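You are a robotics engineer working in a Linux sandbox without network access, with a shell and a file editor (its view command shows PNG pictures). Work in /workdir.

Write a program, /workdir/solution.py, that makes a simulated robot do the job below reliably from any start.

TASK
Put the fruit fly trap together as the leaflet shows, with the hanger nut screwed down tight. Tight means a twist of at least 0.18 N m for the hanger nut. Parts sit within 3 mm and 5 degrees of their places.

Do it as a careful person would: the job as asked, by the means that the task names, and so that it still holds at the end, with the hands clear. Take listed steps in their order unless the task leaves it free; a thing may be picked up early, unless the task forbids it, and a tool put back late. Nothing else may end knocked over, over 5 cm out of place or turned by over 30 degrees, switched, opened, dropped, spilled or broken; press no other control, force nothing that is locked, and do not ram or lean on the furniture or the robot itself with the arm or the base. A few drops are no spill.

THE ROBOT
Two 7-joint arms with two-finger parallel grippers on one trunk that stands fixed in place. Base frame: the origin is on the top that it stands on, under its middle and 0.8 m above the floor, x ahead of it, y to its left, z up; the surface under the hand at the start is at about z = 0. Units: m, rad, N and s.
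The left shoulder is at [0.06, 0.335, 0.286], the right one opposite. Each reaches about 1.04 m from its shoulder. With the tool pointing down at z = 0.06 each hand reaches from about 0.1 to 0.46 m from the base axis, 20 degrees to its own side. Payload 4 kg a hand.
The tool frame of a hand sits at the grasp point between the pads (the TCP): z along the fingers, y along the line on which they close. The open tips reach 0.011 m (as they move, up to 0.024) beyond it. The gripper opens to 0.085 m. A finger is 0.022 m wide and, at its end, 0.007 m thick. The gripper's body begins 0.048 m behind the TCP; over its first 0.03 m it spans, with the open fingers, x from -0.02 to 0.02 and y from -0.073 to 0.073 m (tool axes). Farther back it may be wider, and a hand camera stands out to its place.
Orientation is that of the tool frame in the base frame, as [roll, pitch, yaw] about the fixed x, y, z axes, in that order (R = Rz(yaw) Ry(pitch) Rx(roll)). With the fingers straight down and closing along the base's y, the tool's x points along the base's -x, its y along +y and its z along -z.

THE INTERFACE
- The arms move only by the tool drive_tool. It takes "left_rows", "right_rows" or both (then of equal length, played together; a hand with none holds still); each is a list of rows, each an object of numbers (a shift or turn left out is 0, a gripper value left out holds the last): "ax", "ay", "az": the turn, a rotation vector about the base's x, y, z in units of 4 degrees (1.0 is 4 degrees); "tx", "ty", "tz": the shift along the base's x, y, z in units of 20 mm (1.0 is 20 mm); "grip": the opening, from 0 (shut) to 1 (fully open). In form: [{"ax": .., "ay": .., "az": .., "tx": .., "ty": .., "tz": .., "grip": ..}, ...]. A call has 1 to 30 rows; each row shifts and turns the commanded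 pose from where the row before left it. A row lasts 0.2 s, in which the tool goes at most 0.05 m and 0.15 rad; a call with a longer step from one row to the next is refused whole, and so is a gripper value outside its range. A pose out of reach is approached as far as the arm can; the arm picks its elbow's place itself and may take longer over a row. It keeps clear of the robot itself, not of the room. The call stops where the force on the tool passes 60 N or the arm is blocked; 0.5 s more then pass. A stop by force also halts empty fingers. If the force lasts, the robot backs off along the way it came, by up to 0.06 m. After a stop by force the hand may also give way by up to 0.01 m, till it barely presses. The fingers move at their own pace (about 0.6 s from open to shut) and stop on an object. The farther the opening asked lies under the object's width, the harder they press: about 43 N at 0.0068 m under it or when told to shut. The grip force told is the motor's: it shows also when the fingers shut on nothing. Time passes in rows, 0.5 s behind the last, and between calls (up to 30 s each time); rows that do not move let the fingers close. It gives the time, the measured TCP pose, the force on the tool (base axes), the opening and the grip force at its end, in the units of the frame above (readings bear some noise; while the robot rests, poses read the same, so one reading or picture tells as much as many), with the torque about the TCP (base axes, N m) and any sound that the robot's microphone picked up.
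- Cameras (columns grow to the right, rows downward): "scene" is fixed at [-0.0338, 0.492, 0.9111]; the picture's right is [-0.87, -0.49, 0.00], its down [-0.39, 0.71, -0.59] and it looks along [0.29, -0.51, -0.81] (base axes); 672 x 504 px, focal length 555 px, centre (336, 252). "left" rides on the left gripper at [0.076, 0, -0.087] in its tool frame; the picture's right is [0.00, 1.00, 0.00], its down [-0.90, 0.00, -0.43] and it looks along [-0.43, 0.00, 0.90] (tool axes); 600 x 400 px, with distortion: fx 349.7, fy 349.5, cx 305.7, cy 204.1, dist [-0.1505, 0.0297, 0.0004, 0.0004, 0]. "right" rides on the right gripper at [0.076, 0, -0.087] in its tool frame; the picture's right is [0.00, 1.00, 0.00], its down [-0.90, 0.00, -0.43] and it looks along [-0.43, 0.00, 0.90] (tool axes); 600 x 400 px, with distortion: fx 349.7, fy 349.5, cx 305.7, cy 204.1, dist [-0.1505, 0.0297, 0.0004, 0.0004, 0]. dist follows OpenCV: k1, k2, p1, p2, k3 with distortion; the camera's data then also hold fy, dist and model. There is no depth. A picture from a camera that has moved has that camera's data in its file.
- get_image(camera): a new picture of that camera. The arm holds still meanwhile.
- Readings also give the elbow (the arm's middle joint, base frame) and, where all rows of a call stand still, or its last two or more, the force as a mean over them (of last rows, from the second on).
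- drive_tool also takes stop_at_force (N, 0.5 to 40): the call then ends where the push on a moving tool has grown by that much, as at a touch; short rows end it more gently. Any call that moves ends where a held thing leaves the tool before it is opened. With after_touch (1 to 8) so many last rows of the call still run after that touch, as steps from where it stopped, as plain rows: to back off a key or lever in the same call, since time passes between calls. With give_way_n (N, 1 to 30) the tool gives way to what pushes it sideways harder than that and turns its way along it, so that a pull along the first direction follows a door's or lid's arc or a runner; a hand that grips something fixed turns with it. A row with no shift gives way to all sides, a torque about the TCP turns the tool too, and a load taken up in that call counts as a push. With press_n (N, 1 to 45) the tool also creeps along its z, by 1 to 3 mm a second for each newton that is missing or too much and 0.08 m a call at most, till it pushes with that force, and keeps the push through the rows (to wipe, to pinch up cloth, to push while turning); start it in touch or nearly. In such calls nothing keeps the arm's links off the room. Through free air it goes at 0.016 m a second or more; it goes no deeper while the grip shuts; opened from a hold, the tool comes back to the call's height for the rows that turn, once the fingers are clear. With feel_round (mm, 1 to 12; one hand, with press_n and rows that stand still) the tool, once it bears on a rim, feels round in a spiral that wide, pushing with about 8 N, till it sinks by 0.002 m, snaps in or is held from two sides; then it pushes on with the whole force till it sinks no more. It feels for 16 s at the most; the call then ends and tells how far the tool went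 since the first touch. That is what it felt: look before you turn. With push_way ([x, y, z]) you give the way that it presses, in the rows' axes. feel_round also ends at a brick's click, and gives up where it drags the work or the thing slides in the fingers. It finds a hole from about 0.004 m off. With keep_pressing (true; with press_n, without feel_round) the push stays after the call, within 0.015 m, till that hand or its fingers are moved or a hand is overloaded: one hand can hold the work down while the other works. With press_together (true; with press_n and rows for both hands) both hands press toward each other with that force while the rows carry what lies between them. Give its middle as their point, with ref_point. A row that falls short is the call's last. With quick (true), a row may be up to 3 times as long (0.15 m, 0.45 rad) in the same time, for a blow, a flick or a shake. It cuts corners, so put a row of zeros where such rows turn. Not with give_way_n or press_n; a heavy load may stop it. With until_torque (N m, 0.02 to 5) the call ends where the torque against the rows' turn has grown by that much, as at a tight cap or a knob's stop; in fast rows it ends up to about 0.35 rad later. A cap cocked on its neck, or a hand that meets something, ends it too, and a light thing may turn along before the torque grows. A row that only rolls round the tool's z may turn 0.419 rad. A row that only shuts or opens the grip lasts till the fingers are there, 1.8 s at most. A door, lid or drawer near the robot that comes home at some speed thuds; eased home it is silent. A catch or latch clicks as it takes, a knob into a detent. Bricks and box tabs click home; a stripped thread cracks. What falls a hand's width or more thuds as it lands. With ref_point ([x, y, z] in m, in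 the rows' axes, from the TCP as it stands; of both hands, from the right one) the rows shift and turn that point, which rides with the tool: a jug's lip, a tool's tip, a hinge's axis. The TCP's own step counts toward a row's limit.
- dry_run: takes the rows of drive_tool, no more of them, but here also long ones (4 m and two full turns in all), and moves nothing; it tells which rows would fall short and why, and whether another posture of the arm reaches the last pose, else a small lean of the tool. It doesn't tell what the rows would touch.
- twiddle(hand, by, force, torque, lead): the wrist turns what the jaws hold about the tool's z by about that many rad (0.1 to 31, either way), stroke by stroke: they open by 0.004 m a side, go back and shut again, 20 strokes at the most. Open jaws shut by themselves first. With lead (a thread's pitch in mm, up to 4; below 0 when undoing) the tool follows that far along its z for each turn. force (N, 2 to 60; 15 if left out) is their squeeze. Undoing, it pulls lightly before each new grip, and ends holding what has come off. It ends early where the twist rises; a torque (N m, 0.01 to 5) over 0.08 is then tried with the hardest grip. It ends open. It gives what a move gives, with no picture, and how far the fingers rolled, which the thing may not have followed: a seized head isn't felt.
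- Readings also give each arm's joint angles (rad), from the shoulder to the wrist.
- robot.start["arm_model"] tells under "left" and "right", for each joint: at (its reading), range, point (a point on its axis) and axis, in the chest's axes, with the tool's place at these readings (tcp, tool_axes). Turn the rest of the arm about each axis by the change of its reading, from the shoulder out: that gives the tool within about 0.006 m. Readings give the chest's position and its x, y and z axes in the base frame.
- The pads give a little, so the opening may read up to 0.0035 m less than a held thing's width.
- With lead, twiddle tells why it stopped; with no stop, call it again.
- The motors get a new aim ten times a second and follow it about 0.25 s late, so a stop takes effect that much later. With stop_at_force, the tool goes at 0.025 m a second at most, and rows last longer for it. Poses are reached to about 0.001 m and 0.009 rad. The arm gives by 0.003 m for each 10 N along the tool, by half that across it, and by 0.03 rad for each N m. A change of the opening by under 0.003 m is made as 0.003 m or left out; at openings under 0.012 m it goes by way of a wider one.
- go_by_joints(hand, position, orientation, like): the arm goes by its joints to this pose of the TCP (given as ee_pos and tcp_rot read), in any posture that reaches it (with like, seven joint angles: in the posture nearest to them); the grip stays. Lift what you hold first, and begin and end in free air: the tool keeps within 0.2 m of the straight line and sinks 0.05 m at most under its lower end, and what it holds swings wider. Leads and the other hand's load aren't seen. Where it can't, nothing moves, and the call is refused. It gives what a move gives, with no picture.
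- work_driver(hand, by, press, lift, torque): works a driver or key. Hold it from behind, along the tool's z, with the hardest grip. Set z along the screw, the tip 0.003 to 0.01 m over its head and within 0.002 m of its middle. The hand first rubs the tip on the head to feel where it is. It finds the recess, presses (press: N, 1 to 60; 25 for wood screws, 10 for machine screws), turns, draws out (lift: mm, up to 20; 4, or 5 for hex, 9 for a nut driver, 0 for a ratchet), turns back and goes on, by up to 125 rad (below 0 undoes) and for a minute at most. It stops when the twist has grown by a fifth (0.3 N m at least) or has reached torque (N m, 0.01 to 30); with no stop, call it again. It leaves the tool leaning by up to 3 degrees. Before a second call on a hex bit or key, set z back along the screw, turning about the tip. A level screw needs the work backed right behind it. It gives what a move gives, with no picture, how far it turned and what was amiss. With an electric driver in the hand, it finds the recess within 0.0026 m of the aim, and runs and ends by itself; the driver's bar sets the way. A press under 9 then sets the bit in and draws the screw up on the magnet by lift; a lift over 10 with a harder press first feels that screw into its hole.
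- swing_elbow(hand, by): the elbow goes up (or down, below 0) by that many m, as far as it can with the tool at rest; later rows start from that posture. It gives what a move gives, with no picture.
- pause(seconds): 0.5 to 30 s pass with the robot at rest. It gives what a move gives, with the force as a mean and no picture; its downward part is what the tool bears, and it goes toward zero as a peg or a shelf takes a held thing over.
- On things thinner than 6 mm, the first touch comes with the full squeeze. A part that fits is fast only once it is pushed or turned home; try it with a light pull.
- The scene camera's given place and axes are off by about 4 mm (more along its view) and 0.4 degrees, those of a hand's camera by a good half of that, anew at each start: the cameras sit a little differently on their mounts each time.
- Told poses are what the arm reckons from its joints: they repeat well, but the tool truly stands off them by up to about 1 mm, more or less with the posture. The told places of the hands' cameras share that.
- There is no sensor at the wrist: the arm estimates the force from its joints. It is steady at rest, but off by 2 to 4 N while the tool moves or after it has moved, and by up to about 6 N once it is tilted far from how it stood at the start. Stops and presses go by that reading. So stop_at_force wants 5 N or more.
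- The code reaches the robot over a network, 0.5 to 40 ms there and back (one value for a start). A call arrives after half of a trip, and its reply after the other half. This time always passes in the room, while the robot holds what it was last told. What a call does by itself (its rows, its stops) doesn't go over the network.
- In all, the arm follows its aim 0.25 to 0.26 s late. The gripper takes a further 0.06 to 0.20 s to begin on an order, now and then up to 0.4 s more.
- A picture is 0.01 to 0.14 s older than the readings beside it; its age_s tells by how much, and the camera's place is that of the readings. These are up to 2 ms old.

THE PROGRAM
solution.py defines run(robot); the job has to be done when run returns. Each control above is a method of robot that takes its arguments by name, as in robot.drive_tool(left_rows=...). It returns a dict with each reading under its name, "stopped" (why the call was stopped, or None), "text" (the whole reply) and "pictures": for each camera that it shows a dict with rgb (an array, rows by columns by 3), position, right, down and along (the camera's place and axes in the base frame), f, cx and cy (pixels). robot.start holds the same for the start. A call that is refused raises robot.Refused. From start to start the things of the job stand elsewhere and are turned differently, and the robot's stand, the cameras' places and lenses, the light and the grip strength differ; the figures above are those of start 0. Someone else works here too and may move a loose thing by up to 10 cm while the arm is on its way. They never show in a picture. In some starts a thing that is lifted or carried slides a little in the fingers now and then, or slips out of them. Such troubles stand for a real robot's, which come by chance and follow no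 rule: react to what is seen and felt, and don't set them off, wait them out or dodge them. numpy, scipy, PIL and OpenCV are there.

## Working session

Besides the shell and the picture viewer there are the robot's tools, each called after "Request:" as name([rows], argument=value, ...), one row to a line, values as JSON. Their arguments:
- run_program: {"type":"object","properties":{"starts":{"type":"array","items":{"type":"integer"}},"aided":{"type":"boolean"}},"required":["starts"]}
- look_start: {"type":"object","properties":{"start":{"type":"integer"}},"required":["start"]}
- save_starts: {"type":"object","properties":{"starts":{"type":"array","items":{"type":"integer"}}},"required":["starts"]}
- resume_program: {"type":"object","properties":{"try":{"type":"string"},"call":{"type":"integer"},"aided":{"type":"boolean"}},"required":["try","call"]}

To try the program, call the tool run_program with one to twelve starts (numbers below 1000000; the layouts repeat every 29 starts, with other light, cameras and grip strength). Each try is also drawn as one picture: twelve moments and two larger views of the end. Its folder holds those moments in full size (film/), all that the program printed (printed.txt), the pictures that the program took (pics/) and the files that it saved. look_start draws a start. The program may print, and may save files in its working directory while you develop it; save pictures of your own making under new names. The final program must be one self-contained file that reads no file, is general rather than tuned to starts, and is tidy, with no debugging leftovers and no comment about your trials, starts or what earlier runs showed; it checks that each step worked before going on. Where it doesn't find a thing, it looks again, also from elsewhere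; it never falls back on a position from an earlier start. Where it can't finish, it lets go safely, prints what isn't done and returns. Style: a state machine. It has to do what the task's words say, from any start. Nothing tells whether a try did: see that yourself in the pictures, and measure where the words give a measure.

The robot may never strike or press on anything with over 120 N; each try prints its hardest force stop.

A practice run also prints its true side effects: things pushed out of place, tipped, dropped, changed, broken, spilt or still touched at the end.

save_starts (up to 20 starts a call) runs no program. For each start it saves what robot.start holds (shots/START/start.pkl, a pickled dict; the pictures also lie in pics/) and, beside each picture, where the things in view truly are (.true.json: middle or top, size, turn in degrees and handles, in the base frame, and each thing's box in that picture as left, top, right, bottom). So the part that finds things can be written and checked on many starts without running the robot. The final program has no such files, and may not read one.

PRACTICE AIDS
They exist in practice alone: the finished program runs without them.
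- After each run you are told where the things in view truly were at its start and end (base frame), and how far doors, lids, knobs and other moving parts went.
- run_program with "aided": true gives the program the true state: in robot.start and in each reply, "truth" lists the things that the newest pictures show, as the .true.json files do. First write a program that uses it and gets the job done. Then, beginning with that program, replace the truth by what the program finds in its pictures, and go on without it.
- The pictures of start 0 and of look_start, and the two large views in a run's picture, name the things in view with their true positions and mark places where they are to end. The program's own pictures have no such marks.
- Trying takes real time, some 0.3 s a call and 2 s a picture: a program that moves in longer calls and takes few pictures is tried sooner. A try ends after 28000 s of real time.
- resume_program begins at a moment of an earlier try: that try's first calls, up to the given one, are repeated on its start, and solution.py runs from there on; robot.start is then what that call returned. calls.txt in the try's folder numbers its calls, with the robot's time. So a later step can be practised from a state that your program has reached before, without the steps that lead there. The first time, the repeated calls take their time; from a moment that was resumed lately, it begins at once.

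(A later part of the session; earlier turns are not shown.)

```bash
cd /workdir; cat src/f_bench.py src/g_plan.py
```

```text
# ---------------------------------------------------------------- the work place

# Upright keep-out cylinders as (x, y, radius, bottom, top): the robot's own posts in the base frame,
# and what stands round the board (grow bag, plant, scoop, sack), from the board's middle.
POSTS = np.array([(0.06, 0.335, 0.056, 0, 0.4), (0.06, -0.335, 0.056, 0, 0.4), (0, 0, 0.07, 0, 1.0)])
ROUND_BOARD = np.array([(-0.156, 0.581, 0.162, 0, 0.02), (-0.156, 0.581, 0.167, 0.03, 0.1), (-0.156, 0.581, 0.172, 0.1, 0.25),
                        (0.265, 0.566, 0.18, 0, 0.55),
                        (-0.012, -0.442, 0.042, 0, 0.043), (0.012, -0.455, 0.042, 0, 0.043), (0.04, -0.47, 0.042, 0, 0.043),
                        (0.085, -0.494, 0.025, 0, 0.043), (0.125, -0.515, 0.028, 0, 0.043),
                        (0.22, -0.28, 0.09, 0, 0.15), (0.37, -0.23, 0.2, 0, 0.22), (0.45, -0.25, 0.17, 0, 0.48)])


def hand_balls(opening):
    """Balls (x, y, z, radius) that fill the gripper, its camera and the wrist."""
    half, tip = opening / 2, fingertip(opening)
    pairs = [(x, half + 0.0035, tip - 0.0035, 0.0035) for x in (-0.0075, 0.0075)]
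    pairs += [(x, half + 0.005, tip - 0.02, 0.006) for x in (-0.006, 0.006)]
    pairs += [(0, half + 0.013, tip - 0.042, 0.015), (0, half / 2 + 0.036, -0.05, 0.02), (0, 0.025, -0.075, 0.025),
              (0.081, 0.008, -0.097, 0.024), (0.055, 0.025, -0.155, 0.025)]
    singles = [(0, 0, -0.115, 0.04), (0.05, 0, -0.115, 0.02)] + [(0, 0, z, 0.056) for z in (-0.16, -0.21, -0.26, -0.31)]
    return np.array(pairs + [(x, -y, z, r) for x, y, z, r in pairs] + singles)


def columns_round(shape, pose):
    """Upright cylinders that enclose a posed shape."""
    points = pose.place(shape.bulk)
    found = []
    for top in np.unique(np.ceil(points[:, 2] / 0.004)) * 0.004:
        layer = points[points[:, 2] > top - 0.004, :2]
        middle = (layer.min(0) + layer.max(0)) / 2
        found.append((*middle, max(np.linalg.norm(layer - middle, axis=1).max(), 0.004), 0, top))
    return np.array(found)


class Bench:
    """The board, and the room that the things on and round it leave for a hand."""

    def __init__(self):
        self.board = np.array([0.26, 0.08])
        self.things, self.decoys = {}, []

    def trap(self):
        return self.things[BASE.name][1]

    def on_rod(self, pose):
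        return np.linalg.norm((pose.at(0.02) - self.trap().p)[:2]) < 0.015

    def others(self, part):
        return [thing for name, thing in self.things.items() if name != part.name]

    def extent(self):
        """The corners of the area in which parts are looked for."""
        return np.array([0.02, self.board[1] - 0.52]), self.board + (BOARD_HALF[0] + 0.03, 0.52)

    def lookouts(self, side):
        """Spots to look at that cover one side of that area: two on the board, and two before it."""
        return self.board + np.array([(-0.03, 0.14), (-0.03, 0.33), (-0.14, 0.27), (-0.14, 0.05)]) * (1, side)

    def fixtures(self):
        return np.vstack([POSTS, ROUND_BOARD + np.r_[self.board, 0, 0, 0]])

    def back(self, places):
        """The x at which the leaflet, the pouch or the sack begins behind each of these places."""
        return self.board[0] + BOARD_HALF[0] + np.clip(self.board[1] - 0.125 - places[..., 1], 0, 0.03)

    def may_hold(self, places, radius=0.0):
        """Which of these places have room beside the fixtures and before the leaflet, and are not known to deceive."""
        feet = self.fixtures()[self.fixtures()[:, 3] == 0, :3]
        barred = np.vstack([feet + (0, 0, radius), *self.decoys])
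        clear = (np.linalg.norm(places[:, None, :2] - barred[:, :2], axis=-1) > barred[:, 2]).all(1)
        return clear & (places[:, 0] < self.back(places) + 0.005)

    def may_bear(self, shape, pose):
        """Whether a shape could be in this pose: not in a fixture, and not sunk into the board or the bench."""
        points = pose.place(shape.bulk)
        return (self.may_hold(pose.at(shape.height / 2)[None], 0.6 * shape.radius)[0]
                and (self.level(points, -0.007) - points[:, 2]).max() < 0.006)

    def level(self, xy, margin=0.0):
        """The height of what bears a thing here, the board taken as wider by the margin."""
        return np.where((np.abs(xy[..., :2] - self.board) < BOARD_HALF + margin).all(-1), BOARD_TOP, 0.0)

    def levels(self, xy):
        """The heights of what may bear a thing that is about here."""
        return {float(self.level(xy, margin)) for margin in (-0.005, 0.015)}

    def columns(self, without):
        loose = [columns_round(*thing) for name, thing in self.things.items() if name not in without]
        return np.vstack([self.fixtures(), *loose])

    def room(self, centres, radii, without=()):
        """The least gap between each set of balls and the things, the board and bench aside."""
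        columns = self.columns(without)
        columns = columns[columns[:, 4] > (centres[..., 2] - radii).min() - 0.08]
        aside = np.linalg.norm(centres[..., None, :2] - columns[:, :2], axis=-1) - columns[:, 2]
        beyond = np.maximum(centres[..., None, 2] - columns[:, 4], columns[:, 3] - centres[..., None, 2])
        gaps = np.hypot(np.maximum(aside, 0), np.maximum(beyond, 0)).min(-1)
        leaflet = self.back(centres) + np.maximum(0.7 * centres[..., 2] - 0.016, 0.008)
        return (np.minimum(gaps, 0.82 * (leaflet - centres[..., 0])) - radii).min(-1)

    def headroom(self, centres, radii):
        """The least gap between each set of balls and the board or the bench."""
        aside = np.linalg.norm(np.maximum(np.abs(centres[..., :2] - self.board) - BOARD_HALF, 0), axis=-1)
        over_board = np.hypot(aside, np.maximum(centres[..., 2] - BOARD_TOP, 0))
        return (np.minimum(over_board, centres[..., 2]) - radii).min(-1)

    def cost(self, arm, hands, openings, without=(), ways=()):
        """How awkward each pose of the hand is; inf where it or the poses on its way up do not fit or cannot be reached."""
        balls = np.unique(np.vstack([hand_balls(opening) for opening in openings]), axis=0)
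        room = np.min([self.room(poses.place(balls[:, :3]), balls[:, 3], without) for poses in (hands, *ways)], 0)
        fits = (room > 0.002) & (self.headroom(hands.place(balls[:, :3]), balls[:, 3]) > 0.001)
        cost = np.where(fits, 60 * np.maximum(0.025 - room, 0), np.inf)
        if fits.any():
            low, joints = hands.pick(fits), None
            rise = arm.high((hands, *ways)[-1].pick(fits)).p - low.p
            shares = {0.0: 0.5, 0.4: 0.3, 1.0: 0.2} if rise.max() > 0.01 else {0.0: 1.0}
            for share, weight in shares.items():
                joints, strain = arm.chain.solve(low.shifted(share * rise), joints)
                cost[fits] += weight * strain
        return cost


# ---------------------------------------------------------------- choosing poses

# Places in the picture (in focal lengths) where the trap shows past the fingers and their load,
# and the pairs of them that lie far enough apart to tell its distance.
CLEAR_PIXELS = np.array([(-0.45, 0.0), (-0.3, -0.22), (0.0, -0.3), (0.3, -0.22), (0.45, 0.0)])
PIXEL_PAIRS = np.array([(0, 4), (0, 3), (1, 4), (1, 3), (0, 2), (2, 4)])
# How far across the pads, and how far up, a grip may be off its place where room is short.
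GIVES = np.array([(0, 0), (0, 2), (5, 0), (-5, 0)]) * MM

# An arm and a pose of its hand; where a part is concerned, the grip and the part's pose in the hand.
Choice = namedtuple("Choice", "cost arm hand grip held", defaults=(None,) * 4)
NO_WAY = Choice(np.inf)


def cheapest(choices):
    return min(choices, key=lambda choice: choice.cost, default=NO_WAY)


def poised(hands):
    """From where the hand goes in along its fingers, and to where it draws back."""
    return hands.shifted(-0.055 * hands.R[..., 2])


def hovering(hands):
    """Where it waits over that."""
    return hands.shifted(0.1 * UP - 0.055 * hands.R[..., 2] * (1, 1, 0))


def grip_frames(grip, spins):
    """The hand's poses in the part's frame, for these turns about the part's axis."""
    axes = np.array([hand_axes(spin, grip.lean) for spin in spins]) @ euler("z", grip.roll)
    point = grip.height * UP + grip.aside * axes[..., 1]
    return Pose(point - (fingertip(grip.width) - grip.depth) * axes[..., 2], axes)


class Planner:
    """Weighs arms, grips and headings by reach and clearance, and shuns those that have failed."""

    def __init__(self, arms, bench):
        self.arms, self.bench, self.failures = arms, bench, []

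    def weigh(self, arm, hands, grip=None, without=(), ways=()):
        """The cost of each of these poses; staying with the same arm, on its side and turned as it is counts for it."""
        cost = self.bench.cost(arm, hands, (grip.width, grip.opening) if grip else (OPEN,), without, ways)
        cost += 0.3 * arm.parked + 2 * np.maximum(-arm.side * hands.p[:, 1] - 0.1, 0)
        cost += 0.15 * np.linalg.norm(turn_between(arm.aim.R, hands.R), axis=1)
        for failed in self.failures:
            if failed.arm is arm:
                cost += 3 * hands.near(failed.hand, 0.04, 0.5)
        return cost

    def best(self, arm, hands, grip=None, without=(), ways=(), extra=0.0):
        cost = self.weigh(arm, hands, grip, without, ways) + extra
        return Choice(cost.min(), arm, hands.pick(cost.argmin()), grip)

    def waypoints(self, arm, over, end):
        """Poses, with their postures, by which the hand might go round what is in its way to this pose and posture."""
        chain, shares = arm.chain, np.linspace(0, 1, 5)[:, None]
        postures = arm.joints + shares * (end - arm.joints)
        swept, straight = chain.forward(postures)[0], arm.aim.p + shares * (over.p - arm.aim.p)
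        tucked = chain.shoulder[:2] + 0.24 * unit((swept.p - chain.shoulder)[:, :2])
        central = [np.tile((x, y * arm.side), (len(shares), 1)) for x in (0.26, 0.34) for y in (0.0, 0.15, 0.3)]
        poses = stacked([Pose(np.r_[place, height + rise], axes) for places in (swept.p[:, :2], straight[:, :2], tucked, *central)
                         for place, height, axes in zip(places, straight[:, 2], swept.R) for rise in (0, 0.05, 0.1)])
        postures, strains = chain.solve(poses, np.resize(postures.repeat(3, 0), (len(poses.p), 7)))
        return poses.pick(strains < np.inf), postures[strains < np.inf]

    def route(self, arm, goal, over, load):
        """Stations (pose, posture) to a place over the goal, with the swings between them clear of everything."""
        chain = arm.chain
        end = chain.solve(stacked([over]), chain.solve(stacked([goal]))[0])[0]
        balls = np.vstack([hand_balls(arm.opening), np.c_[load, np.zeros(len(load))]])

        def swings(starts, ends):
            """The room that each swing leaves, and what its length counts against that."""
            joints = np.linspace(*np.broadcast_arrays(starts, ends), 14)
            centres = chain.forward(joints.reshape(-1, 7))[0].place(balls[:, :3])
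            over_rod = (centres[..., 2] - balls[:, 3]).min(1) - BOARD_TOP - BASE.shape.height
            room = np.minimum(self.bench.room(centres, balls[:, 3]), over_rod).reshape(joints.shape[:-1]).min(0)
            return np.array([np.minimum(room, 0.025), 0.003 + 0.002 * np.abs(joints[-1] - joints[0]).max(-1)])

        poses, postures = self.waypoints(arm, over, end[0])
        outward, inward = swings(arm.joints, postures), swings(postures, end)
        firsts, lasts = (np.argsort(length - room)[:20] for room, length in (outward, inward))
        across = swings(postures[firsts, None], postures[lasts])
        ways = {(): swings(arm.joints, end).T}
        ways.update({(i,): [outward[:, i], inward[:, i]] for i in range(len(postures))})
        ways.update({(i, j): [outward[:, i], across[:, a, b], inward[:, j]] for a, i in enumerate(firsts) for b, j in enumerate(lasts)})
        way = max(ways, key=lambda way: np.min(ways[way], 0)[0] - np.sum(ways[way], 0)[1])
        if np.min(ways[way], 0)[0] < min(0, swings(arm.joints, arm.joints[None])[0, 0]) - 0.008:
            raise Trouble(f"the {arm.name} hand has no clear way")
        return [(poses.pick(i), postures[i]) for i in way] + [(over, end[0])]

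    def vantage(self, arm, target, height, lean, headings=HEADINGS):
        """A pose at this height from which the camera has the target before it."""
        hands = arm.facing(target, height, np.array([hand_axes(heading, lean) for heading in headings]), (0.0, -0.1))
        return self.best(arm, hands, extra=30 * np.maximum(0.12 - hands.p[:, 0], 0))

    def close_ups(self, arm, hover, points):
        """Up to two poses round this one, well apart, from which the camera has all the points in view."""
        shifts = np.vstack([np.zeros(3), 0.05 * SPINS[::3, :, 0] + 0.02 * UP, 0.09 * SPINS[::3, :, 0] + 0.03 * UP])
        hands = Pose(hover.p + shifts, np.array([hover.R] * len(shifts)))
        cost = self.bench.cost(arm, hands, (OPEN,)) + 10 * np.linalg.norm(shifts, axis=1)
        cost += [10 * (1 - arm.would_see(hand, points)) for hand in map(Pose, *hands)]
        first = cost.argmin()
        second = np.where(np.linalg.norm(shifts - shifts[first], axis=1) > 0.045, cost, np.inf)
        return [hands.pick(costs.argmin()) for costs in (cost, second) if costs.min() < np.inf]

    def viewing(self, arm, axes):
        """For each of these turns of the hand, the cost and the places of the best two looks at the trap."""
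        hands = [arm.facing(self.bench.trap().at(0.06), arm.TRAVEL_HEIGHT, axes, pixel) for pixel in CLEAR_PIXELS]
        costs = np.array([self.bench.cost(arm, poses, (OPEN,)) for poses in hands])[PIXEL_PAIRS].mean(1) / 2
        costs += 0.1 * np.arange(len(PIXEL_PAIRS))[:, None]
        return costs.min(0), stacked(hands).p[PIXEL_PAIRS[costs.argmin(0)], np.arange(len(axes))[:, None]]

    def at_rod(self, arm, part, grip, held):
        """The hand's pose with the part on its seat."""
        hands = Pose(self.bench.trap().at(part.seat + part.short), SPINS) @ held.inverse()
        return self.best(arm, hands, grip, (BASE.name, part.name), extra=self.viewing(arm, hands.R)[0])._replace(held=held)

    def grasp(self, arm, part, pose, grip):
        """The best way to put this grip on the part, with the hand about level."""
        spins = np.arange(0, 360, 7.5) + math.degrees(math.atan2(pose.R[2, 1], pose.R[2, 0])) if pose.tilt() > 2 else HEADINGS
        hands = pose @ grip_frames(grip, (0, 180) if part.shape.eye and grip in part.grips else spins)
        usable = np.flatnonzero((np.abs(hands.R[:, 2, grip.level]) < 0.4) & (hands.R[:, 2, 2] < 0))
        if not len(usable):
            return NO_WAY
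        index, give = (grid.ravel() for grid in np.meshgrid(usable, range(1 if grip in part.grips else len(GIVES))))
        hands, (aside, up) = hands.pick(index), GIVES[give].T
        hands = hands.shifted(aside[:, None] * hands.R[:, :, 0] + up[:, None] * UP)
        without = (part.name, BASE.name) if self.bench.on_rod(pose) and grip in part.grips else (part.name,)
        extra = 4 * np.abs(hands.R[:, 2, grip.level]) + 1.5 * (give > 0)
        choice = self.best(arm, hands, grip, without, (poised(hands), hovering(hands)), extra)
        return choice._replace(held=choice.hand.inverse() @ pose)

    def pickup(self, part, pose, like=NO_WAY):
        """The best grasp: one that leads straight onto the rod, else one to set the part down anew.

        With `like`, only the arm and the grip of that choice are weighed.
        """
        ends = [pose] + [part.shape.reversed(pose)] * part.two_ended
        best = NO_WAY
        arms, options = ([like.arm], [like.grip]) if like.grip else (self.arms, part.grips + part.handling)
        for grip in options:
            detour = 0 if grip in part.grips else 4 if -40 < grip.lean < 70 else 8
            for arm, end in ((arm, end) for arm in arms for end in ends if detour < best.cost):
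                choice = self.grasp(arm, part, end, grip)
                if choice.cost < best.cost:
                    onward = detour or self.at_rod(arm, part, grip, choice.held).cost
                    best = cheapest([best, choice._replace(cost=choice.cost + (onward if onward < np.inf else 4))])
        return best

    def toppling(self, part, pose):
        """Where the shut fingers press on an overturned disc, so that it can be taken afterwards."""
        shape, middle, options = part.shape, pose.at(part.shape.height / 2), []
        level = self.bench.level(middle)
        for spin in SPINS[::2]:
            rim = ((pose.place(shape.ring_points) - middle) @ spin[:, 0]).max()
            place = np.r_[middle[:2], level + 0.005 + fingertip(0.0)] + (rim - 0.009) * spin[:, 0]
            hands = stacked([Pose(place, spin @ hand_axes(heading, 0)) for heading in (90, 270)])
            onward = self.pickup(part, resting(shape, spin @ euler("y", -145), middle + 0.008 * spin[:, 0], level)).cost
            options += [self.best(arm, hands, FINGERTIPS, (part.name,), extra=onward) for arm in self.arms]
        return cheapest(options)

    def free_spots(self, part):
        """Some places on the board with room for the part, well apart from each other."""
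        spots = self.bench.board + shift_grid(0.3, 0.025, np.eye(2))
        spots = spots[(np.abs(spots - self.bench.board) < BOARD_HALF - part.shape.radius - 0.02).all(1)]
        centres = np.c_[spots, np.full(len(spots), BOARD_TOP)][:, None]
        room = self.bench.room(centres, part.shape.radius, (part.name,))
        chosen = []
        for index in np.argsort(0.1 * np.abs(spots[:, 1]) - np.minimum(room, 0.07)):
            if room[index] > 0.015 and all(np.linalg.norm(spots[index] - other) > 0.07 for other in chosen):
                chosen.append(spots[index])
        return chosen[:5]

    def set_down(self, arm, part, grip, held):
        """Where and how to set the part down so that it is handier afterwards: upright, tipped to fall upright, or lying."""
        options, spots = [], self.free_spots(part)
        tips = (0, 20, -20, 35, -35) + (50, -50) * (part in DISCS)
        for change, tip in [(0, tip) for tip in tips] + [(90, 0), (-90, 0)]:
            axes = settled(hand_axes(0, grip.lean + change) @ euler("z", grip.roll) @ held.R)
            lying = axes[2, 2] < 0.5
            if not spots or axes[2, 2] < -0.5 or (lying and (tip or 90 not in part.tilts)):
                continue
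            turns = SPINS @ euler("y", tip) @ axes
            hands = stacked([resting(part.shape, turned, spot, BOARD_TOP) for spot in spots for turned in turns]) @ held.inverse()
            costs = self.weigh(arm, hands, grip, (part.name,), (poised(hands), hovering(hands)))
            costs += 3 * lying + abs(tip) / 8 + np.linalg.norm((hands.p - arm.pose.p)[:, :2], axis=1)
            for group in np.arange(len(costs)).reshape(len(spots) * (4 if lying else 1), -1):
                best = group[costs[group].argmin()]
                options += [Choice(costs[best], arm, hands.pick(best), grip)] * bool(costs[best] < np.inf)
        options.sort(key=lambda choice: choice.cost)
        return cheapest(choice._replace(cost=choice.cost + self.pickup(part, landed(part.shape, choice.hand @ held)).cost)
                        for choice in options[:6])
```

```bash
cd /workdir; cat src/h_job.py
```

```text
# ---------------------------------------------------------------- the job

State = Enum("State", "WITHDRAW SURVEY LOCATE APPROACH TOPPLE GRASP SET_DOWN ALIGN THREAD TIGHTEN INSPECT RECOVER DONE")

# Parts that are easily told come first, so that their edges are not taken for those of the others.
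SEEK_ORDER = (PLATE, SHIELD, HOLDER, RING, STRAINER, SLEEVE, NUT)
# Where to try the rod's tip next when a part's hole has missed it.
PROBES = [np.zeros(3)] + [radius * MM * euler("z", angle)[:, 0] for radius, angles in
                          ((2.2, range(0, 360, 60)), (4, range(30, 360, 60))) for angle in angles]
# The twist asked for, and the reading that is beyond doubt. A reading between them counts where the
# eye also wedges the fingers apart, or where it comes again and again as the base turns along.
LEAST_TWIST, TIGHT = 0.18, 0.34
MOST_STEPS, MOST_TROUBLES, MOST_STROKES = 50, 12, 18


class Job:
    """The state machine. Each state's method does one step, checks it, and names the next state."""

    def __init__(self, robot):
        self.robot = robot
        self.arms = [Arm(robot, "left"), Arm(robot, "right")]
        self.bench = Bench()
        self.planner = Planner(self.arms, self.bench)
        self.todo = list(ORDER)
        self.choice = Choice(0.0, self.arms[0], self.arms[0].aim)
        self.hold = self.errand = None
        self.surveyed = self.tightened = False
        self.steps, self.troubles, self.failed_in = 0, 0, None

    @property
    def part(self):
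        """The part in hand: the next to go onto the rod, or one that has to be moved out of its way."""
        return self.errand or self.todo[0]

    @property
    def arm(self):
        return self.choice.arm

    def run(self):
        state = State.WITHDRAW
        while state is not State.DONE and self.steps < MOST_STEPS and self.troubles < MOST_TROUBLES:
            self.steps += 1
            try:
                state = getattr(self, state.name.lower())()
            except Exception as trouble:  # whatever has gone wrong, the hand must be got clear
                print(f"{self.part.name}, {state.name.lower()}: {trouble}")
                self.troubles += 1
                self.failed_in = self.failed_in if state is State.RECOVER else state
                state = State.RECOVER
        self.finish()

    # ---- moving and looking

    def travel(self, arm, goal, halt=None):
        """Goes up, over in the posture that suits the goal, and down to the goal or to a halt on the way there."""
        halt = halt or goal
        arm.rise()
        holding = self.hold and self.hold.arm is arm
        load = self.hold.held.place(self.part.shape.ring_points[::5]) if holding else np.empty((0, 3))
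        for station in self.planner.route(arm, goal, arm.high(halt), load):
            arm.swing(*station)
        arm.head_for(arm.high(halt))
        if halt.p[2] < arm.TRAVEL_HEIGHT - 0.002:
            arm.confirm(arm.high(halt))
            if arm.creep(halt, force=12):
                raise Trouble("the hand met something on its way down")

    def go(self, choice):
        """Takes the other arm out of the way and the chosen one to its pose, or over it where it is to grip."""
        if choice.cost == np.inf:
            raise Trouble("no pose of either hand will do")
        for arm in self.arms:
            if arm is not choice.arm and not arm.parked:
                self.travel(arm, arm.parking)
        self.choice = choice
        self.travel(choice.arm, choice.hand, hovering(choice.hand) if choice.grip else None)

    def look_over(self, arm, spots, lean=25):
        """Yields pictures of the work place round those spots that this arm's camera gets to."""
        for spot in spots:
            choice = self.planner.vantage(arm, np.r_[spot, BOARD_TOP], arm.TRAVEL_HEIGHT, lean)
            if choice.cost < np.inf:
                self.go(choice)
                yield arm.look()

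    def look_for(self, part, spot):
        """Looks at this spot and then all over the work place, at a new slant each time, till the part is found."""
        lean = (25, 0, 45)[self.troubles % 3]
        for arm in sorted(self.arms, key=lambda arm: arm is not self.arm):
            spots = [spot] * (arm is self.arm) + list(self.bench.lookouts(arm.side))
            views = []
            for view in self.look_over(arm, spots, lean):
                views = views[-1:] + [view]
                if self.seek(part, [views]):
                    return
        self.bench.decoys.clear()
        raise Trouble(f"the {part.name} is not to be seen")

    def look_round(self, spot):
        """Two pictures of a spot from different sides, so that the arm's shadow does not lie on it in both."""
        views, headings = [], HEADINGS
        for _ in range(2):
            choice = self.planner.vantage(self.arm, np.r_[spot, BOARD_TOP], self.arm.TRAVEL_HEIGHT, -10, headings)
            if choice.cost < np.inf:
                self.go(choice)
                views.append(self.arm.look())
                headings = HEADINGS[np.abs(wrapped(HEADINGS - heading_of(choice.hand.R))) > 80]
        return views

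    def look_closely(self, choice):
        """Two pictures of the part from where the hand hovers for this grasp; other parts in them are measured anew."""
        things, views = self.bench.things, []
        self.go(choice)
        self.arm.grip(OPEN)
        for hand in self.planner.close_ups(self.arm, self.arm.aim, (choice.hand @ choice.held).place(self.part.shape.ring_points)):
            self.arm.head_for(hand)
            views.append(self.arm.look())
        for waiting in (other for other in SEEK_ORDER if other in self.waiting()):
            last = things[waiting.name][1]
            if any(view.shows(last.place(waiting.shape.ring_points)).mean() > 0.7 for view in views):
                self.seek(waiting, [views], last)
        return views

    def look_at_trap(self, axes):
        """Two pictures of the trap from different sides, with the hand turned alike, and like this if it can be."""
        arm, options = self.arm, SPINS @ axes
        costs, places = self.planner.viewing(arm, options)
        best = (costs + np.abs(wrapped(HEADINGS)) / 20).argmin()
        if costs[best] == np.inf:
            raise Trouble("the camera has no room to look at the trap")
        views = []
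        arm.rise()
        for place in sorted(places[best], key=lambda place: np.linalg.norm(place - arm.aim.p)):
            hand = Pose(place, options[best])
            if arm.aim.near(hand, 0.35, 0.2):
                arm.head_for(hand)
            else:
                self.travel(arm, hand)
            views.append(arm.look())
        return views

    def seek(self, part, sets, last=None):
        """Looks for a loose part in these sets of pictures and notes where it is; tells whether it was found."""
        found = max((search([view.without(self.bench.others(part)) for view in views], part, self.bench, last)
                     for views in sets), key=lambda found: found.support)
        if found.support >= part.sure:
            self.bench.things[part.name] = (part.shape, found.pose)
        return found.support >= part.sure

    def find_trap(self, views, *other_shapes):
        """Measures where the trap stands; tells how far that is from where it was thought to be."""
        known, pose = self.bench.things[BASE.name]
        views = [view.without(self.bench.others(BASE) + self.load(view)) for view in views]
        found = max((fit(views, shape, scan(views, shape, pose, across).pose, (0.003, 0.003, 0.002, 0.01, 0.01, 0.01))
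                     for shape in (known, *other_shapes) for across in (0.003, 0.12)), key=lambda found: found.support)
        if found.support < BASE.seated:
            raise Trouble("the trap is not to be seen")
        self.bench.things[BASE.name] = (known, Pose(np.r_[found.pose.p[:2], self.bench.level(found.pose.p)], pose.R))
        return np.linalg.norm((found.pose.p - pose.p)[:2])

    def waiting(self):
        """The other loose parts whose places are known."""
        return [other for other in self.todo if other is not self.part and other.name in self.bench.things]

    def make_room(self):
        """Names the step that may get a part that neither hand can take within reach."""
        shape, pose = self.bench.things[self.part.name]
        middle = pose.at(shape.height / 2)
        if self.part in DISCS and pose.tilt() > 120:
            return State.TOPPLE

        def gap(other):
            return np.linalg.norm(self.bench.things[other.name][1].at(other.shape.height / 2) - middle) - other.shape.radius

        nearest = min(self.waiting(), key=gap, default=None)
        if nearest and not self.errand and gap(nearest) < shape.radius + 0.05:
            self.errand = nearest
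            return State.APPROACH
        self.bench.decoys.append((*middle[:2], 0.02))
        raise Trouble("neither hand has room to take it")

    def load(self, view):
        return [(self.part.shape, view.hand @ self.hold.held)] if self.hold else []

    def measure_held(self, view):
        """Measures how the part sits in the fingers; tells whether it is still square to them."""
        if not self.arm.holds(self.hold.grip):
            raise Trouble("it has left the fingers")
        if self.hold.grip in NUT.grips:  # the fingers hide it, and it hangs square from its eye
            return True
        found = in_the_hand(view, *self.load(view)[0])
        if found.support >= 0.3:
            self.hold = self.hold._replace(held=view.hand.inverse() @ found.pose)
        return Pose(np.zeros(3), hand_axes(0, self.hold.grip.lean) @ self.hold.held.R).tilt() < 6

    def let_go(self):
        self.arm.grip(self.hold.grip.opening)
        self.hold = None

    # ---- the states

    def withdraw(self):
        """Lifts both hands over the leaflet's top and draws them back to the board."""
        for arm in self.arms:
            lifted = arm.aim.shifted(max(0.38 - arm.aim.p[2], 0) * UP)
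            arm.head_for(lifted, lifted.shifted((min(0.34 - lifted.p[0], 0), 0, 0)), step=0.025)
        return State.SURVEY

    def survey(self):
        """Finds the base, calibrates both cameras on it, and finds the board and the parts."""
        self.bench.things.clear()
        self.look_for(BASE, self.bench.board)
        self.bench.board = self.bench.trap().p[:2]
        sets = []
        for arm in self.arms:
            self.calibrate(arm)
            sets.append(list(self.look_over(arm, self.bench.lookouts(arm.side)[:2])))
        self.bench.board = board_middle(sum(sets, []), self.bench.board)
        for part in SEEK_ORDER:
            self.seek(part, sets)
        self.surveyed, self.troubles = True, 0
        return State.APPROACH

    def calibrate(self, arm):
        """Works out how the camera sits on its mount from pictures of the base from all round."""
        views, trap = [], Pose(np.r_[self.bench.trap().p[:2], BOARD_TOP], np.eye(3))
        for headings in (HEADINGS[4:9], HEADINGS[16:21]):
            self.go(self.planner.vantage(arm, trap.at(0.05), 0.16, -18, headings))
            views.append(arm.look())
        views += self.look_at_trap(hand_axes(heading_of(arm.aim.R), 37))
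        found = fit(views, BASE.shape, trap, (0.005, 0.005, 0.0002, 0.01, 0.01, 0.01, 0.005, 0.005, 0.005, 0.7, 0.7, 0.7),
                    spreads=(14, 12, 10, 8, 6, 5, 4, 3, 2, 1.5, 1, 1))
        if found.support < BASE.sure:
            raise Trouble("the pictures of the base do not agree")
        arm.mount_error = arm.mount_error @ found.mount
        self.bench.things[BASE.name] = (BASE.shape, found.pose)

    def locate(self):
        """Looks for the part, beginning where it was last."""
        _, last = self.bench.things.pop(self.part.name, (None, self.arm.pose))
        self.look_for(self.part, last.p[:2])
        return State.APPROACH

    def approach(self):
        """Hovers over the part and measures it from two sides, till the grasp stays the same."""
        part, things = self.part, self.bench.things
        if part.name not in things:
            return State.LOCATE
        for _ in range(4):
            pose = things[part.name][1]
            planned = self.planner.pickup(part, pose)
            views = self.look_closely(planned) if planned.grip else []
            middle = pose.at(part.shape.height / 2)[:2]
            if not (self.bench.on_rod(pose) or self.seek(part, [views], pose) or self.seek(part, [self.look_round(middle)], pose)):
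                self.bench.decoys.append((*middle, 0.02))
                raise Trouble("it is not where it was seen")
            choice = self.planner.pickup(part, things[part.name][1], planned)
            if not (planned.grip or choice.grip):
                return self.make_room()
            if planned.grip and choice.grip and choice.hand.near(planned.hand, 0.025, 0.6):
                if not self.arm.aim.near(hovering(choice.hand), 0.12, 0.6):
                    self.go(choice)
                self.choice = choice
                return State.GRASP
        raise Trouble("it does not keep its place")

    def topple(self):
        """Presses down the rim of an overturned disc, so that its other side rises for the fingers."""
        self.go(self.planner.toppling(self.part, self.bench.things[self.part.name][1]))
        arm, hand = self.arm, self.choice.hand
        self.planner.failures.append(self.choice)
        arm.grip(0.0)
        arm.reach(hovering(hand))
        arm.slide(hand, step=0.004, stop_at_force=6)
        arm.reach(hovering(hand), step=0.01)
        arm.grip(OPEN)
        return State.LOCATE

    def grasp(self):
        """Goes down round the part, makes sure that it is still there, and shuts the fingers."""
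        arm, part, (_, _, hand, grip, held) = self.arm, self.part, self.choice
        arm.grip(grip.opening)
        arm.reach(hovering(hand))
        if (arm.creep(poised(hand)) or arm.creep(hand)) and not arm.pose.near(hand, 0.002, 0.05):
            raise Trouble("the fingers met something on the way down")
        found = fit([arm.look()], part.shape, hand @ held, (0.002, 0.002, 0.0005, 0.3, 0.3, 0.01))
        shift = (found.pose.p - (hand @ held).p) * (1, 1, 0)
        if found.support < 0.17 or np.linalg.norm(shift) > 0.006:
            raise Trouble("it is not between the fingers")
        if np.linalg.norm(shift) > 0.0012:
            arm.reach(arm.aim.shifted(shift))
        arm.grip(0.0)
        if not arm.holds(grip):
            self.bench.decoys += [(*(hand @ held).at(part.shape.height / 2)[:2], 0.02)] * (arm.opening < 0.002)
            raise Trouble(f"the fingers shut to {arm.opening / MM:.1f} mm")
        self.hold = self.choice
        if not self.bench.on_rod(self.bench.things.pop(part.name)[1]):
            arm.reach(hovering(arm.aim), step=0.02)
        elif part is NUT:
            return State.TIGHTEN
        return State.ALIGN if grip in part.grips and not self.errand else State.SET_DOWN

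    def set_down(self):
        """Sets the part down on a free spot, upright if the grip allows."""
        arm, part = self.arm, self.part
        self.measure_held(arm.look())
        choice = self.planner.set_down(arm, part, self.hold.grip, self.hold.held)
        self.go(choice)
        pose = choice.hand @ self.hold.held
        self.measure_held(arm.look())
        hand = pose @ self.hold.held.inverse()
        arm.reach(hovering(hand))
        touched = arm.creep(hand.shifted(0.008 * UP)) or arm.lower(0.014, step=0.002)
        if not arm.holds(self.hold.grip) or (touched and arm.pose.p[2] > hand.p[2] + 0.014):
            raise Trouble("it did not get down to the board")
        self.let_go()
        self.bench.things[part.name] = (part.shape, landed(part.shape, pose))
        self.errand = None
        arm.reach(poised(arm.aim), hovering(arm.aim), step=0.02)
        return State.APPROACH

    def align(self):
        """Measures the trap with the hand turned as it will be on the rod, so that the camera's errors cancel."""
        for _ in range(3):
            choice = self.planner.at_rod(self.arm, self.part, self.hold.grip, self.hold.held)
            if choice.cost == np.inf:
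                return State.SET_DOWN
            self.choice = choice
            views = self.look_at_trap(choice.hand.R)
            if not self.measure_held(views[-1]):
                return State.SET_DOWN
            if self.find_trap(views) < 0.015:
                return State.THREAD
        raise Trouble("the trap does not keep its place")

    def thread(self):
        """Lowers the part over the rod and down to its seat."""
        arm, part, trap, tip = self.arm, self.part, self.bench.trap(), BASE.shape.height
        axes, seat = (self.choice.hand @ self.choice.held).R, part.seat + part.short

        def hand_at(height, aside=0.0):
            return Pose(trap.at(height) + aside, axes) @ self.hold.held.inverse()

        def foot():
            return (arm.pose @ self.hold.held).p[2] - trap.p[2]

        over = tip + 0.018
        self.travel(arm, hand_at(seat), hand_at(over))
        if not self.measure_held(arm.look()):
            return State.SET_DOWN
        if part is NUT:
            arm.reach(hand_at(over, 0.008 * axes[:, 0]))
            if not arm.lower(over - tip + 0.012, step=0.002):
                raise Trouble("the rod's tip is not under it")
            tip, over = foot(), foot() + 0.004
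            arm.reach(arm.aim.shifted(0.005 * UP))
        entry = 0.008 if part is NUT else min(tip - seat - 0.008, 0.02)
        for probe in PROBES:
            arm.reach(hand_at(over, probe))
            if not arm.lower(over - tip + entry, step=0.002) or (part is NUT and foot() < tip - 0.002):
                break
            over = max(foot(), tip) + 0.004
            arm.reach(arm.aim.shifted((over - foot()) * UP))
        else:
            raise Trouble("its hole does not find the rod")
        if not arm.holds(self.hold.grip):
            raise Trouble("it has left the fingers")
        if part is NUT:
            return State.TIGHTEN
        for nudge in PROBES[:7]:
            arm.reach(hand_at(foot(), probe + nudge))
            touched = arm.lower(max(foot() - seat - 0.008, 0.0)) or arm.lower(foot() - seat + 0.012 * (not part.short), 0.002)
            if not touched or foot() < seat + 0.003:
                break
            arm.reach(arm.aim.shifted(0.004 * UP))
        if not (touched or part.short) or (part is SLEEVE and foot() > seat + 0.003):
            raise Trouble("it meets no seat")
        self.let_go()
        return State.INSPECT

    def tighten(self):
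        """Screws the nut down in half turns, pressing on it so that the base does not turn along."""
        arm, grip, axis = self.arm, self.hold.grip, None
        bearing = math.degrees(math.atan2(*(arm.pose.p - arm.chain.shoulder)[1::-1]))
        loose, resisted = [0.05], 0
        for stroke in range(MOST_STROKES):
            idle, shut = np.median(loose), arm.opening
            while (left := 90 + wrapped(heading_of(arm.pose.R) - bearing)) > 5:
                if arm.twist(left, 12 if stroke < 3 else 25, until_torque=TIGHT) or arm.torque[2] > idle + TIGHT:
                    twist = np.mean([(arm.twist(3, 32), arm.torque[2])[1] for _ in range(4)]) - idle
                    resisted += twist > LEAST_TWIST
                    wedged = arm.opening > shut + 0.0005
                    if twist > TIGHT or (twist > LEAST_TWIST and (wedged or resisted >= 3)):
                        self.tightened = True
                        self.let_go()
                        return State.INSPECT
            loose.append(arm.torque[2])
            if axis is None:
                axis = arm.pose.p + arm.pose.R[:, 0] * self.hold.held.at(NUT.shape.height / 2)[0]
            place, heading = np.r_[axis[:2], arm.pose.p[2]], heading_of(arm.pose.R)
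            arm.grip(grip.opening)
            arm.head_for(arm.aim.shifted(0.02 * UP))
            arm.reach(*(Pose(place + 0.004 * UP, hand_axes(heading + angle, 0)) for angle in (90, 180)),
                      Pose(place, hand_axes(heading + 180, 0)))
            arm.grip(0.0)
            if not arm.holds(grip):
                raise Trouble("the fingers have lost the eye")
        raise Trouble("it does not come tight")

    def inspect(self):
        """Looks whether the part has come to its seat."""
        part = self.part
        self.arm.rise()
        views = self.look_at_trap(hand_axes(heading_of(self.arm.aim.R), 25))
        grown = Shape(*self.bench.things[BASE.name][0].sections, *part.shape.raised(part.seat))
        self.find_trap(views, grown)
        trap = self.bench.trap()
        found = on_the_rod(views, part, trap)
        if found.support < part.seated:
            raise Trouble("it is not on the trap")
        if not in_place(part, found.pose, trap) or (part is NUT and not self.tightened):
            self.bench.things[part.name] = (part.shape, found.pose)
            off = np.linalg.norm(found.pose.p - trap.at(part.seat))
            raise Trouble(f"it sits {off / MM:.1f} mm and {found.pose.tilt():.0f} degrees off its seat")
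        self.bench.things[BASE.name] = (grown, trap)
        print(f"{part.name}: in place")
        self.todo.pop(0)
        self.steps = self.troubles = 0
        self.planner.failures.clear()
        self.bench.decoys.clear()
        return State.APPROACH if self.todo else State.DONE

    def recover(self):
        """Gets the hand clear after a step has failed, and takes the job up where it can."""
        arm = self.arm
        self.planner.failures.append(self.choice)
        arm.drive([{}])
        arm.aim = arm.pose
        if self.hold and arm.holds(self.hold.grip) and self.failed_in is not State.TIGHTEN:
            arm.rise()
            again = self.troubles % 2 and self.hold.grip in self.part.grips and not self.errand
            return State.ALIGN if again else State.SET_DOWN
        self.hold = None
        if arm.opening < OPEN - 0.01:
            arm.grip(self.choice.grip.opening if self.choice.grip else OPEN)
        if self.failed_in is State.GRASP and arm.aim.p[2] < poised(self.choice.hand).p[2]:
            arm.head_for(poised(self.choice.hand), step=0.02)
        arm.rise()
        if not self.surveyed:
            return State.SURVEY
        if self.errand and self.failed_in in (State.LOCATE, State.APPROACH):
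            self.errand = None
            return State.APPROACH
        if self.failed_in in (State.LOCATE, State.THREAD, State.TIGHTEN):
            return State.INSPECT
        return State.APPROACH if self.failed_in in (State.GRASP, State.INSPECT) else State.LOCATE

    def finish(self):
        """Puts down what is still held, takes the hands away, and says what is not done."""
        try:
            if self.hold and self.failed_in is not State.TIGHTEN and self.arm.holds(self.hold.grip):
                self.set_down()
        except (Trouble, self.robot.Refused):
            self.arm.lower(self.arm.pose.p[2])
        if self.hold:
            self.let_go()
        try:
            self.travel(self.arm, self.arm.parking)
        except (Trouble, self.robot.Refused) as trouble:
            print(f"The hand stays where it is: {trouble}")
        missing = ", ".join(part.name for part in self.todo)
        print(f"Not done: {missing}." if missing else "The trap is together and the hanger nut is tight.")


def run(robot):
    Job(robot).run()
```

```bash
cd /workdir; cat dev.py; cat ed.py
```

```text
# ================================================================ DEV ONLY
import pickle as _pk, time as _tm, builtins as _bi, traceback as _tb, sys as _sys
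_LOG = open("log.txt", "w")
_TN = {"base": "trap base", "sleeve": "trap sleeve"}
_D = dict(n=0, pic=0, t=0.0, truth={}, job=None, last=None, limit=2200, real=4500, t0=_tm.time())
def log(*a): _bi.print(f"[{_D['n']:3d} {_D['t']:5.0f}]", *a, file=_LOG, flush=True)
def print(*a): _bi.print(*a); log("PRINT", *a)
def mm(v): return np.round(np.asarray(v, float) * 1e3, 1).tolist()
class _Limit(BaseException): pass
class _Proxy:
    def __init__(s, r): s._r = r; s.start = r.start; s.Refused = r.Refused
    def __getattr__(s, name):
        def call(**k):
            try: r = getattr(s._r, name)(**k)
            except s._r.Refused as e: _D['n'] += 1; log("REFUSED", name, str(e)[:150]); raise
            if r.get('t', 0) > _D['limit'] or _tm.time() - _D['t0'] > _D['real']: raise _Limit('dev time limit')
            _D['n'] += 1; _D['t'] = r.get('t', _D['t']); _D['last'] = r
            for t in r.get('truth') or []: _D['truth'][t['name']] = dict(t, at=_D['t'])
            h = k.get('hand') or k.get('camera') or ('left' if 'left_rows' in k else 'right')
            o = {a: b for a, b in k.items() if a in ('stop_at_force', 'press_n', 'until_torque')}
            rows = k.get(h + '_rows') or [{}]
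            if name != 'get_image' and (r['stopped'] or o or 'grip' in rows[0] or 'sound' in r['text'] or name == 'go_by_joints'):
                R = Rotation.from_euler('xyz', r[h + '_tcp_rot']).as_matrix()
                snd = [l for l in r['text'].split('\n') if 'sound' in l]
                log('  ', name[:5], h[0], o or '', 'grip' * ('grip' in rows[0]), mm(r[h + '_ee_pos']), 'h%.0f' % heading_of(R), 'F', r[h + '_contact_force'], 'Tz', r[h + '_torque'][2], 'op', r[h + '_opening'], (r['stopped'] or '')[:110], *snd)
            return r
        return call
_look = Arm.look
def _dlook(self):
    v = _look(self); j = _D['job']; _D['pic'] += 1; v.id = _D['pic']
    import zlib
    pic = dict(v.picture); pic['rgb'] = cv2.imencode('.png', pic['rgb'])[1].tobytes()
    _pk.dump(dict(picture=pic, camera=tuple(v.camera), hand=tuple(v.hand), opening=v.opening, arm=self.name, state=_D.get('state'), part=j.part.name, call=_D['n'],
                  held=j.hold and tuple(j.hold.held), board=j.bench.board, things={k: tuple(p) for k, (s, p) in j.bench.things.items()}, done=[p.name for p in ORDER if p not in j.todo],
                  truth=_D['last'].get('truth')), open('v%03d.pkl' % v.id, 'wb'))
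    return v
Arm.look = _dlook
def _err(name, pose, shape):
    t = _D['truth'].get(_TN.get(name, name))
    if not t or pose is None or t['at'] < _D['t'] - 60: return ''
    return 'ERR %s tilt %.0f/%s' % (mm(pose.at(shape.height / 2) - t['centre']), pose.tilt(), t.get('tilt'))
_search = search
def search(views, part, *a):
    r = _search(views, part, *a)
    if r.pose is not None and r.support > 0.2: log('  search', [v.id for v in views], part.name, 'sup %.2f' % r.support, mm(r.pose.at(part.shape.height / 2)), 't%.0f' % r.pose.tilt(), _err(part.name, r.pose, part.shape))
    return r
_fit = fit
def fit(views, shape, pose, *a, **k):
    r = _fit(views, shape, pose, *a, **k); who = _sys._getframe(1); name = who.f_code.co_name
    if name == '<genexpr>': name = who.f_back.f_code.co_name
    if name == '<listcomp>': name = who.f_back.f_code.co_name
    if name not in ('measure', 'examine', 'on_the_rod', 'in_the_hand', 'find_trap'):
        p = next((p for p in (BASE,) + ORDER if p.shape is shape), BASE)
        log('  fit', name, [v.id for v in views], p.name, 'sup %.2f' % r.support, mm(r.pose.p), 'd', mm(r.pose.p - pose.p), 't%.1f' % r.pose.tilt(), _err(p.name, r.pose, p.shape), '' if r.mount is None else 'mount %s %s' % (mm(r.mount.p), mm(Rotation.from_matrix(r.mount.R).as_rotvec())))
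    return r
def _logged(name, views_of):
    f = globals()[name]
    def g(*a):
        r = f(*a); p = _D['job'].part; log('  fit', name, [v.id for v in views_of(a[0])], p.name, 'sup %.2f' % r.support, mm(r.pose.p), 't%.1f' % r.pose.tilt(), _err(p.name, r.pose, p.shape)); return r
    globals()[name] = g
_logged('on_the_rod', list); _logged('in_the_hand', lambda v: [v])
_ft = Job.find_trap
def _dft(self, views, *a):
    r = _ft(self, views, *a); log('  fit find_trap', [v.id for v in views], 'moved %.1f' % (r * 1e3), mm(self.bench.trap().p), _err('base', self.bench.trap(), BASE.shape)); return r
Job.find_trap = _dft
_route = Planner.route
def _droute(self, arm, goal, over, load):
    st = _route(self, arm, goal, over, load); balls = np.vstack([hand_balls(arm.opening), np.c_[load, np.zeros(len(load))]]); J = np.array([arm.joints] + [p for _, p in st])
    c = arm.chain.forward(np.linspace(J[:-1], J[1:], 12).reshape(-1, 7))[0].place(balls[:, :3]); r = self.bench.room(c, balls[:, 3]).min()
    if r < 0.003: log('TIGHT route', arm.name, 'room %.0f' % (r * 1e3), mm(arm.aim.p), [mm(p.p) for p, _ in st])
    return st
Planner.route = _droute
def _wrap(name):
    f = getattr(Job, name)
    def g(self):
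        _D['state'] = name; c = self.choice
        log('STATE', name, self.part.name if self.todo else '', c.arm.name, c.grip.lean if c.grip else '', 'cost %.1f' % c.cost, 'cpu %.0f real %.0f' % (_tm.process_time(), _tm.time() - _D['t0']), 'board', mm(self.bench.board) if name == 'approach' else '')
        try: return f(self)
        except (Trouble, self.robot.Refused): raise
        except Exception: log('BUG', _tb.format_exc()); raise
    setattr(Job, name, g)
for _s in State:
    if _s is not State.DONE: _wrap(_s.name.lower())
def run(robot):
    job = _D['job'] = Job(_Proxy(robot))
    log('clock', _tm.strftime('%H:%M:%S'))
    for t in robot.start.get('truth') or []: _D['truth'][t['name']] = dict(t, at=0.0)
    try:
        _setup(job)
        job.run()
    except _Limit: log('LIMIT'); _bi.print('DEV LIMIT')
    except Exception: log(_tb.format_exc()); raise
def _setup(job): pass
def sub(f,a,b):
    f='/workdir/'+f; s=open(f).read(); assert s.count(a)==1,(f,s.count(a),a); open(f,'w').write(s.replace(a,b))
def between(f,a,b,new):
    f='/workdir/'+f; s=open(f).read(); i=s.index(a); j=s.index(b,i) if b else len(s); open(f,'w').write(s[:i]+new+s[j:])
```

```bash
cd /workdir; cp -r src src_037; awk 'length>120 {print FILENAME":"FNR": "length}' src/*.py | wc -l;  awk 'length>120 {print FILENAME":"FNR": "$0}' src/*.py; python -m pyflakes trap.py 2>&1 | head; which black ruff flake8 pycodestyle
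```

```text
38
src/b_shapes.py:6:     "purple": (0.15, -0.35, 0.2), "black": (-0.3, -0.3, -0.3), "steel": (0, 0, 0), "grid": (0, 0, 0), "clear": (0, 0, 0),
src/b_shapes.py:44:         """For each ray, the distance to the first side and that side's index (-1: none); piercing rays pass clear sides."""
src/b_shapes.py:128: Part = namedtuple("Part", "name shape seat short tilts cues sure seated grips handling two_ended", defaults=((), (), False))
src/b_shapes.py:142:     return tuple(Grip(lean, *np.array([height, 0, -reach, thickness, thickness + 24]) * MM, roll, 0) for roll in (90, -90))
src/b_shapes.py:159:     handling=grips((18, 0, -18, -35, 70, 90, 110), 14, 0, 7, 42, 60) + grips((128, 137, 146), 6, 0, 7, 42, 60) + endwise(20))
src/b_shapes.py:169:     handling=grips((0, 34), 58, 43.6, 9, 4.5, 22) + grips((0, 34), 58, -43.6, 9, 4.5, 22) + endwise(68, -30), two_ended=True)
src/b_shapes.py:181:     "hanger nut", Shape(("black", [(4, 0), (13.9, 0), (13.9, 16), (12, 17.8), (0, 17.8), (0, 12), (4, 12)]), eye=(26, 8.5, 2.3)),
src/c_vision.py:52:                 box = np.array([(-thick, side * (half + inner), tip - back), (thick, side * (half + outer), tip - front)])
src/d_find.py:45:         green = np.clip((green - np.median(green[seen > 0.5]) if (seen > 0.5).any() else 0 * green) / 0.04, -0.5, 1) * seen
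src/d_find.py:46:         inside, round_it = (cv2.filter2D(green, -1, ring_kernel(*radii)[0]) for radii in ((0, cue.inner), (0.8 * cue.outer, cue.outer)))
src/d_find.py:55:         likely = np.clip((hue - 0.75) / 0.15, 0, 1) * np.clip(np.linalg.norm(chroma, axis=2) / (grey + 30) / 0.12 - 0.5, 0, 1)
src/d_find.py:118:     """The share of a clear shape's silhouette along which the picture is a little greener inside, and not much darker."""
src/d_find.py:135:     flank = shape.radius * np.c_[np.cos(angles), np.sin(angles), 0 * angles] + np.linspace(3, 13, 9)[:, None, None] * MM * UP
src/d_find.py:142:     """Weighs in the surface where edges alone deceive: those of the lying sleeve are faint, and shadows resemble the nut."""
src/d_find.py:178:     best = best_from(alike + [shape.reversed(pose) for pose in alike if 20 < pose.tilt() < 160], "evidence" if shape.eye else "support", best)
src/d_find.py:192:         fits = [found._replace(support=found.support / 0.75) if np.linalg.norm(found.pose.at(half) - last.at(half)) < 0.006 else found
src/d_find.py:200:     pivoted = [hand @ Pose(np.zeros(3), euler("y", angle)) @ hand.inverse() @ pose for angle in (0, -4, 4, -8, 8, -13, 13)]
src/d_find.py:201:     slid = [scan([view], shape, start.shifted(-by * MM * UP), 0.004, hand.R.T[::2]).pose for start in pivoted for by in (-6, 0, 5, 10)]
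src/d_find.py:208:     return max((fit([view], shape, start, (0.0015, 0.0007, 0.0015, 0.5, 3.0, 0.5), hand.R) for start in pivoted + slid), key=merit)
src/d_find.py:224:             fits.append(fit(views, shape, scan(views, shape, cocked, 0.01).pose, (0.003, 0.003, 0.003, 4, 4, 0.01), cocked.R))
src/d_find.py:226:         fits = [found._replace(support=fit(views, SLEEVE_RIM, found.pose, (0.0002,) * 3 + (0.01,) * 3, spreads=(1,)).support)
src/d_find.py:236:         lines = middle + np.linspace(-0.9, 0.9, 40)[:, None] * BOARD_HALF[1 - axis] * along + shifts[:, None, None] * across
src/e_arm.py:146:         return self.drive([row(np.zeros(3), -math.radians(degrees / count) * UP)] * count + [{}], press_n=press, **options)
src/f_bench.py:6: ROUND_BOARD = np.array([(-0.156, 0.581, 0.162, 0, 0.02), (-0.156, 0.581, 0.167, 0.03, 0.1), (-0.156, 0.581, 0.172, 0.1, 0.25),
src/f_bench.py:8:                         (-0.012, -0.442, 0.042, 0, 0.043), (0.012, -0.455, 0.042, 0, 0.043), (0.04, -0.47, 0.042, 0, 0.043),
src/f_bench.py:108:         """How awkward each pose of the hand is; inf where it or the poses on its way up do not fit or cannot be reached."""
src/g_plan.py:63:         poses = stacked([Pose(np.r_[place, height + rise], axes) for places in (swept.p[:, :2], straight[:, :2], tucked, *central)
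src/g_plan.py:88:         ways.update({(i, j): [outward[:, i], across[:, a, b], inward[:, j]] for a, i in enumerate(firsts) for b, j in enumerate(lasts)})
src/g_plan.py:119:         return self.best(arm, hands, grip, (BASE.name, part.name), extra=self.viewing(arm, hands.R)[0])._replace(held=held)
src/g_plan.py:123:         spins = np.arange(0, 360, 7.5) + math.degrees(math.atan2(pose.R[2, 1], pose.R[2, 0])) if pose.tilt() > 2 else HEADINGS
src/g_plan.py:178:         """Where and how to set the part down so that it is handier afterwards: upright, tipped to fall upright, or lying."""
src/g_plan.py:187:             hands = stacked([resting(part.shape, turned, spot, BOARD_TOP) for spot in spots for turned in turns]) @ held.inverse()
src/g_plan.py:194:         return cheapest(choice._replace(cost=choice.cost + self.pickup(part, landed(part.shape, choice.hand @ held)).cost)
src/h_job.py:115:         for hand in self.planner.close_ups(self.arm, self.arm.aim, (choice.hand @ choice.held).place(self.part.shape.ring_points)):
src/h_job.py:173:             return np.linalg.norm(self.bench.things[other.name][1].at(other.shape.height / 2) - middle) - other.shape.radius
src/h_job.py:231:         found = fit(views, BASE.shape, trap, (0.005, 0.005, 0.0002, 0.01, 0.01, 0.01, 0.005, 0.005, 0.005, 0.7, 0.7, 0.7),
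src/h_job.py:254:             if not (self.bench.on_rod(pose) or self.seek(part, [views], pose) or self.seek(part, [self.look_round(middle)], pose)):
src/h_job.py:372:             touched = arm.lower(max(foot() - seat - 0.008, 0.0)) or arm.lower(foot() - seat + 0.012 * (not part.short), 0.002)
python3.13: No module named pyflakeswhich: no black in (/usr/local/sbin:/usr/local/bin:/usr/sbin:/usr/bin:/sbin:/bin)
which: no ruff in (/usr/local/sbin:/usr/local/bin:/usr/sbin:/usr/bin:/sbin:/bin)
which: no flake8 in (/usr/local/sbin:/usr/local/bin:/usr/sbin:/usr/bin:/sbin:/bin)
which: no pycodestyle in (/usr/local/sbin:/usr/local/bin:/usr/sbin:/usr/bin:/sbin:/bin)
```

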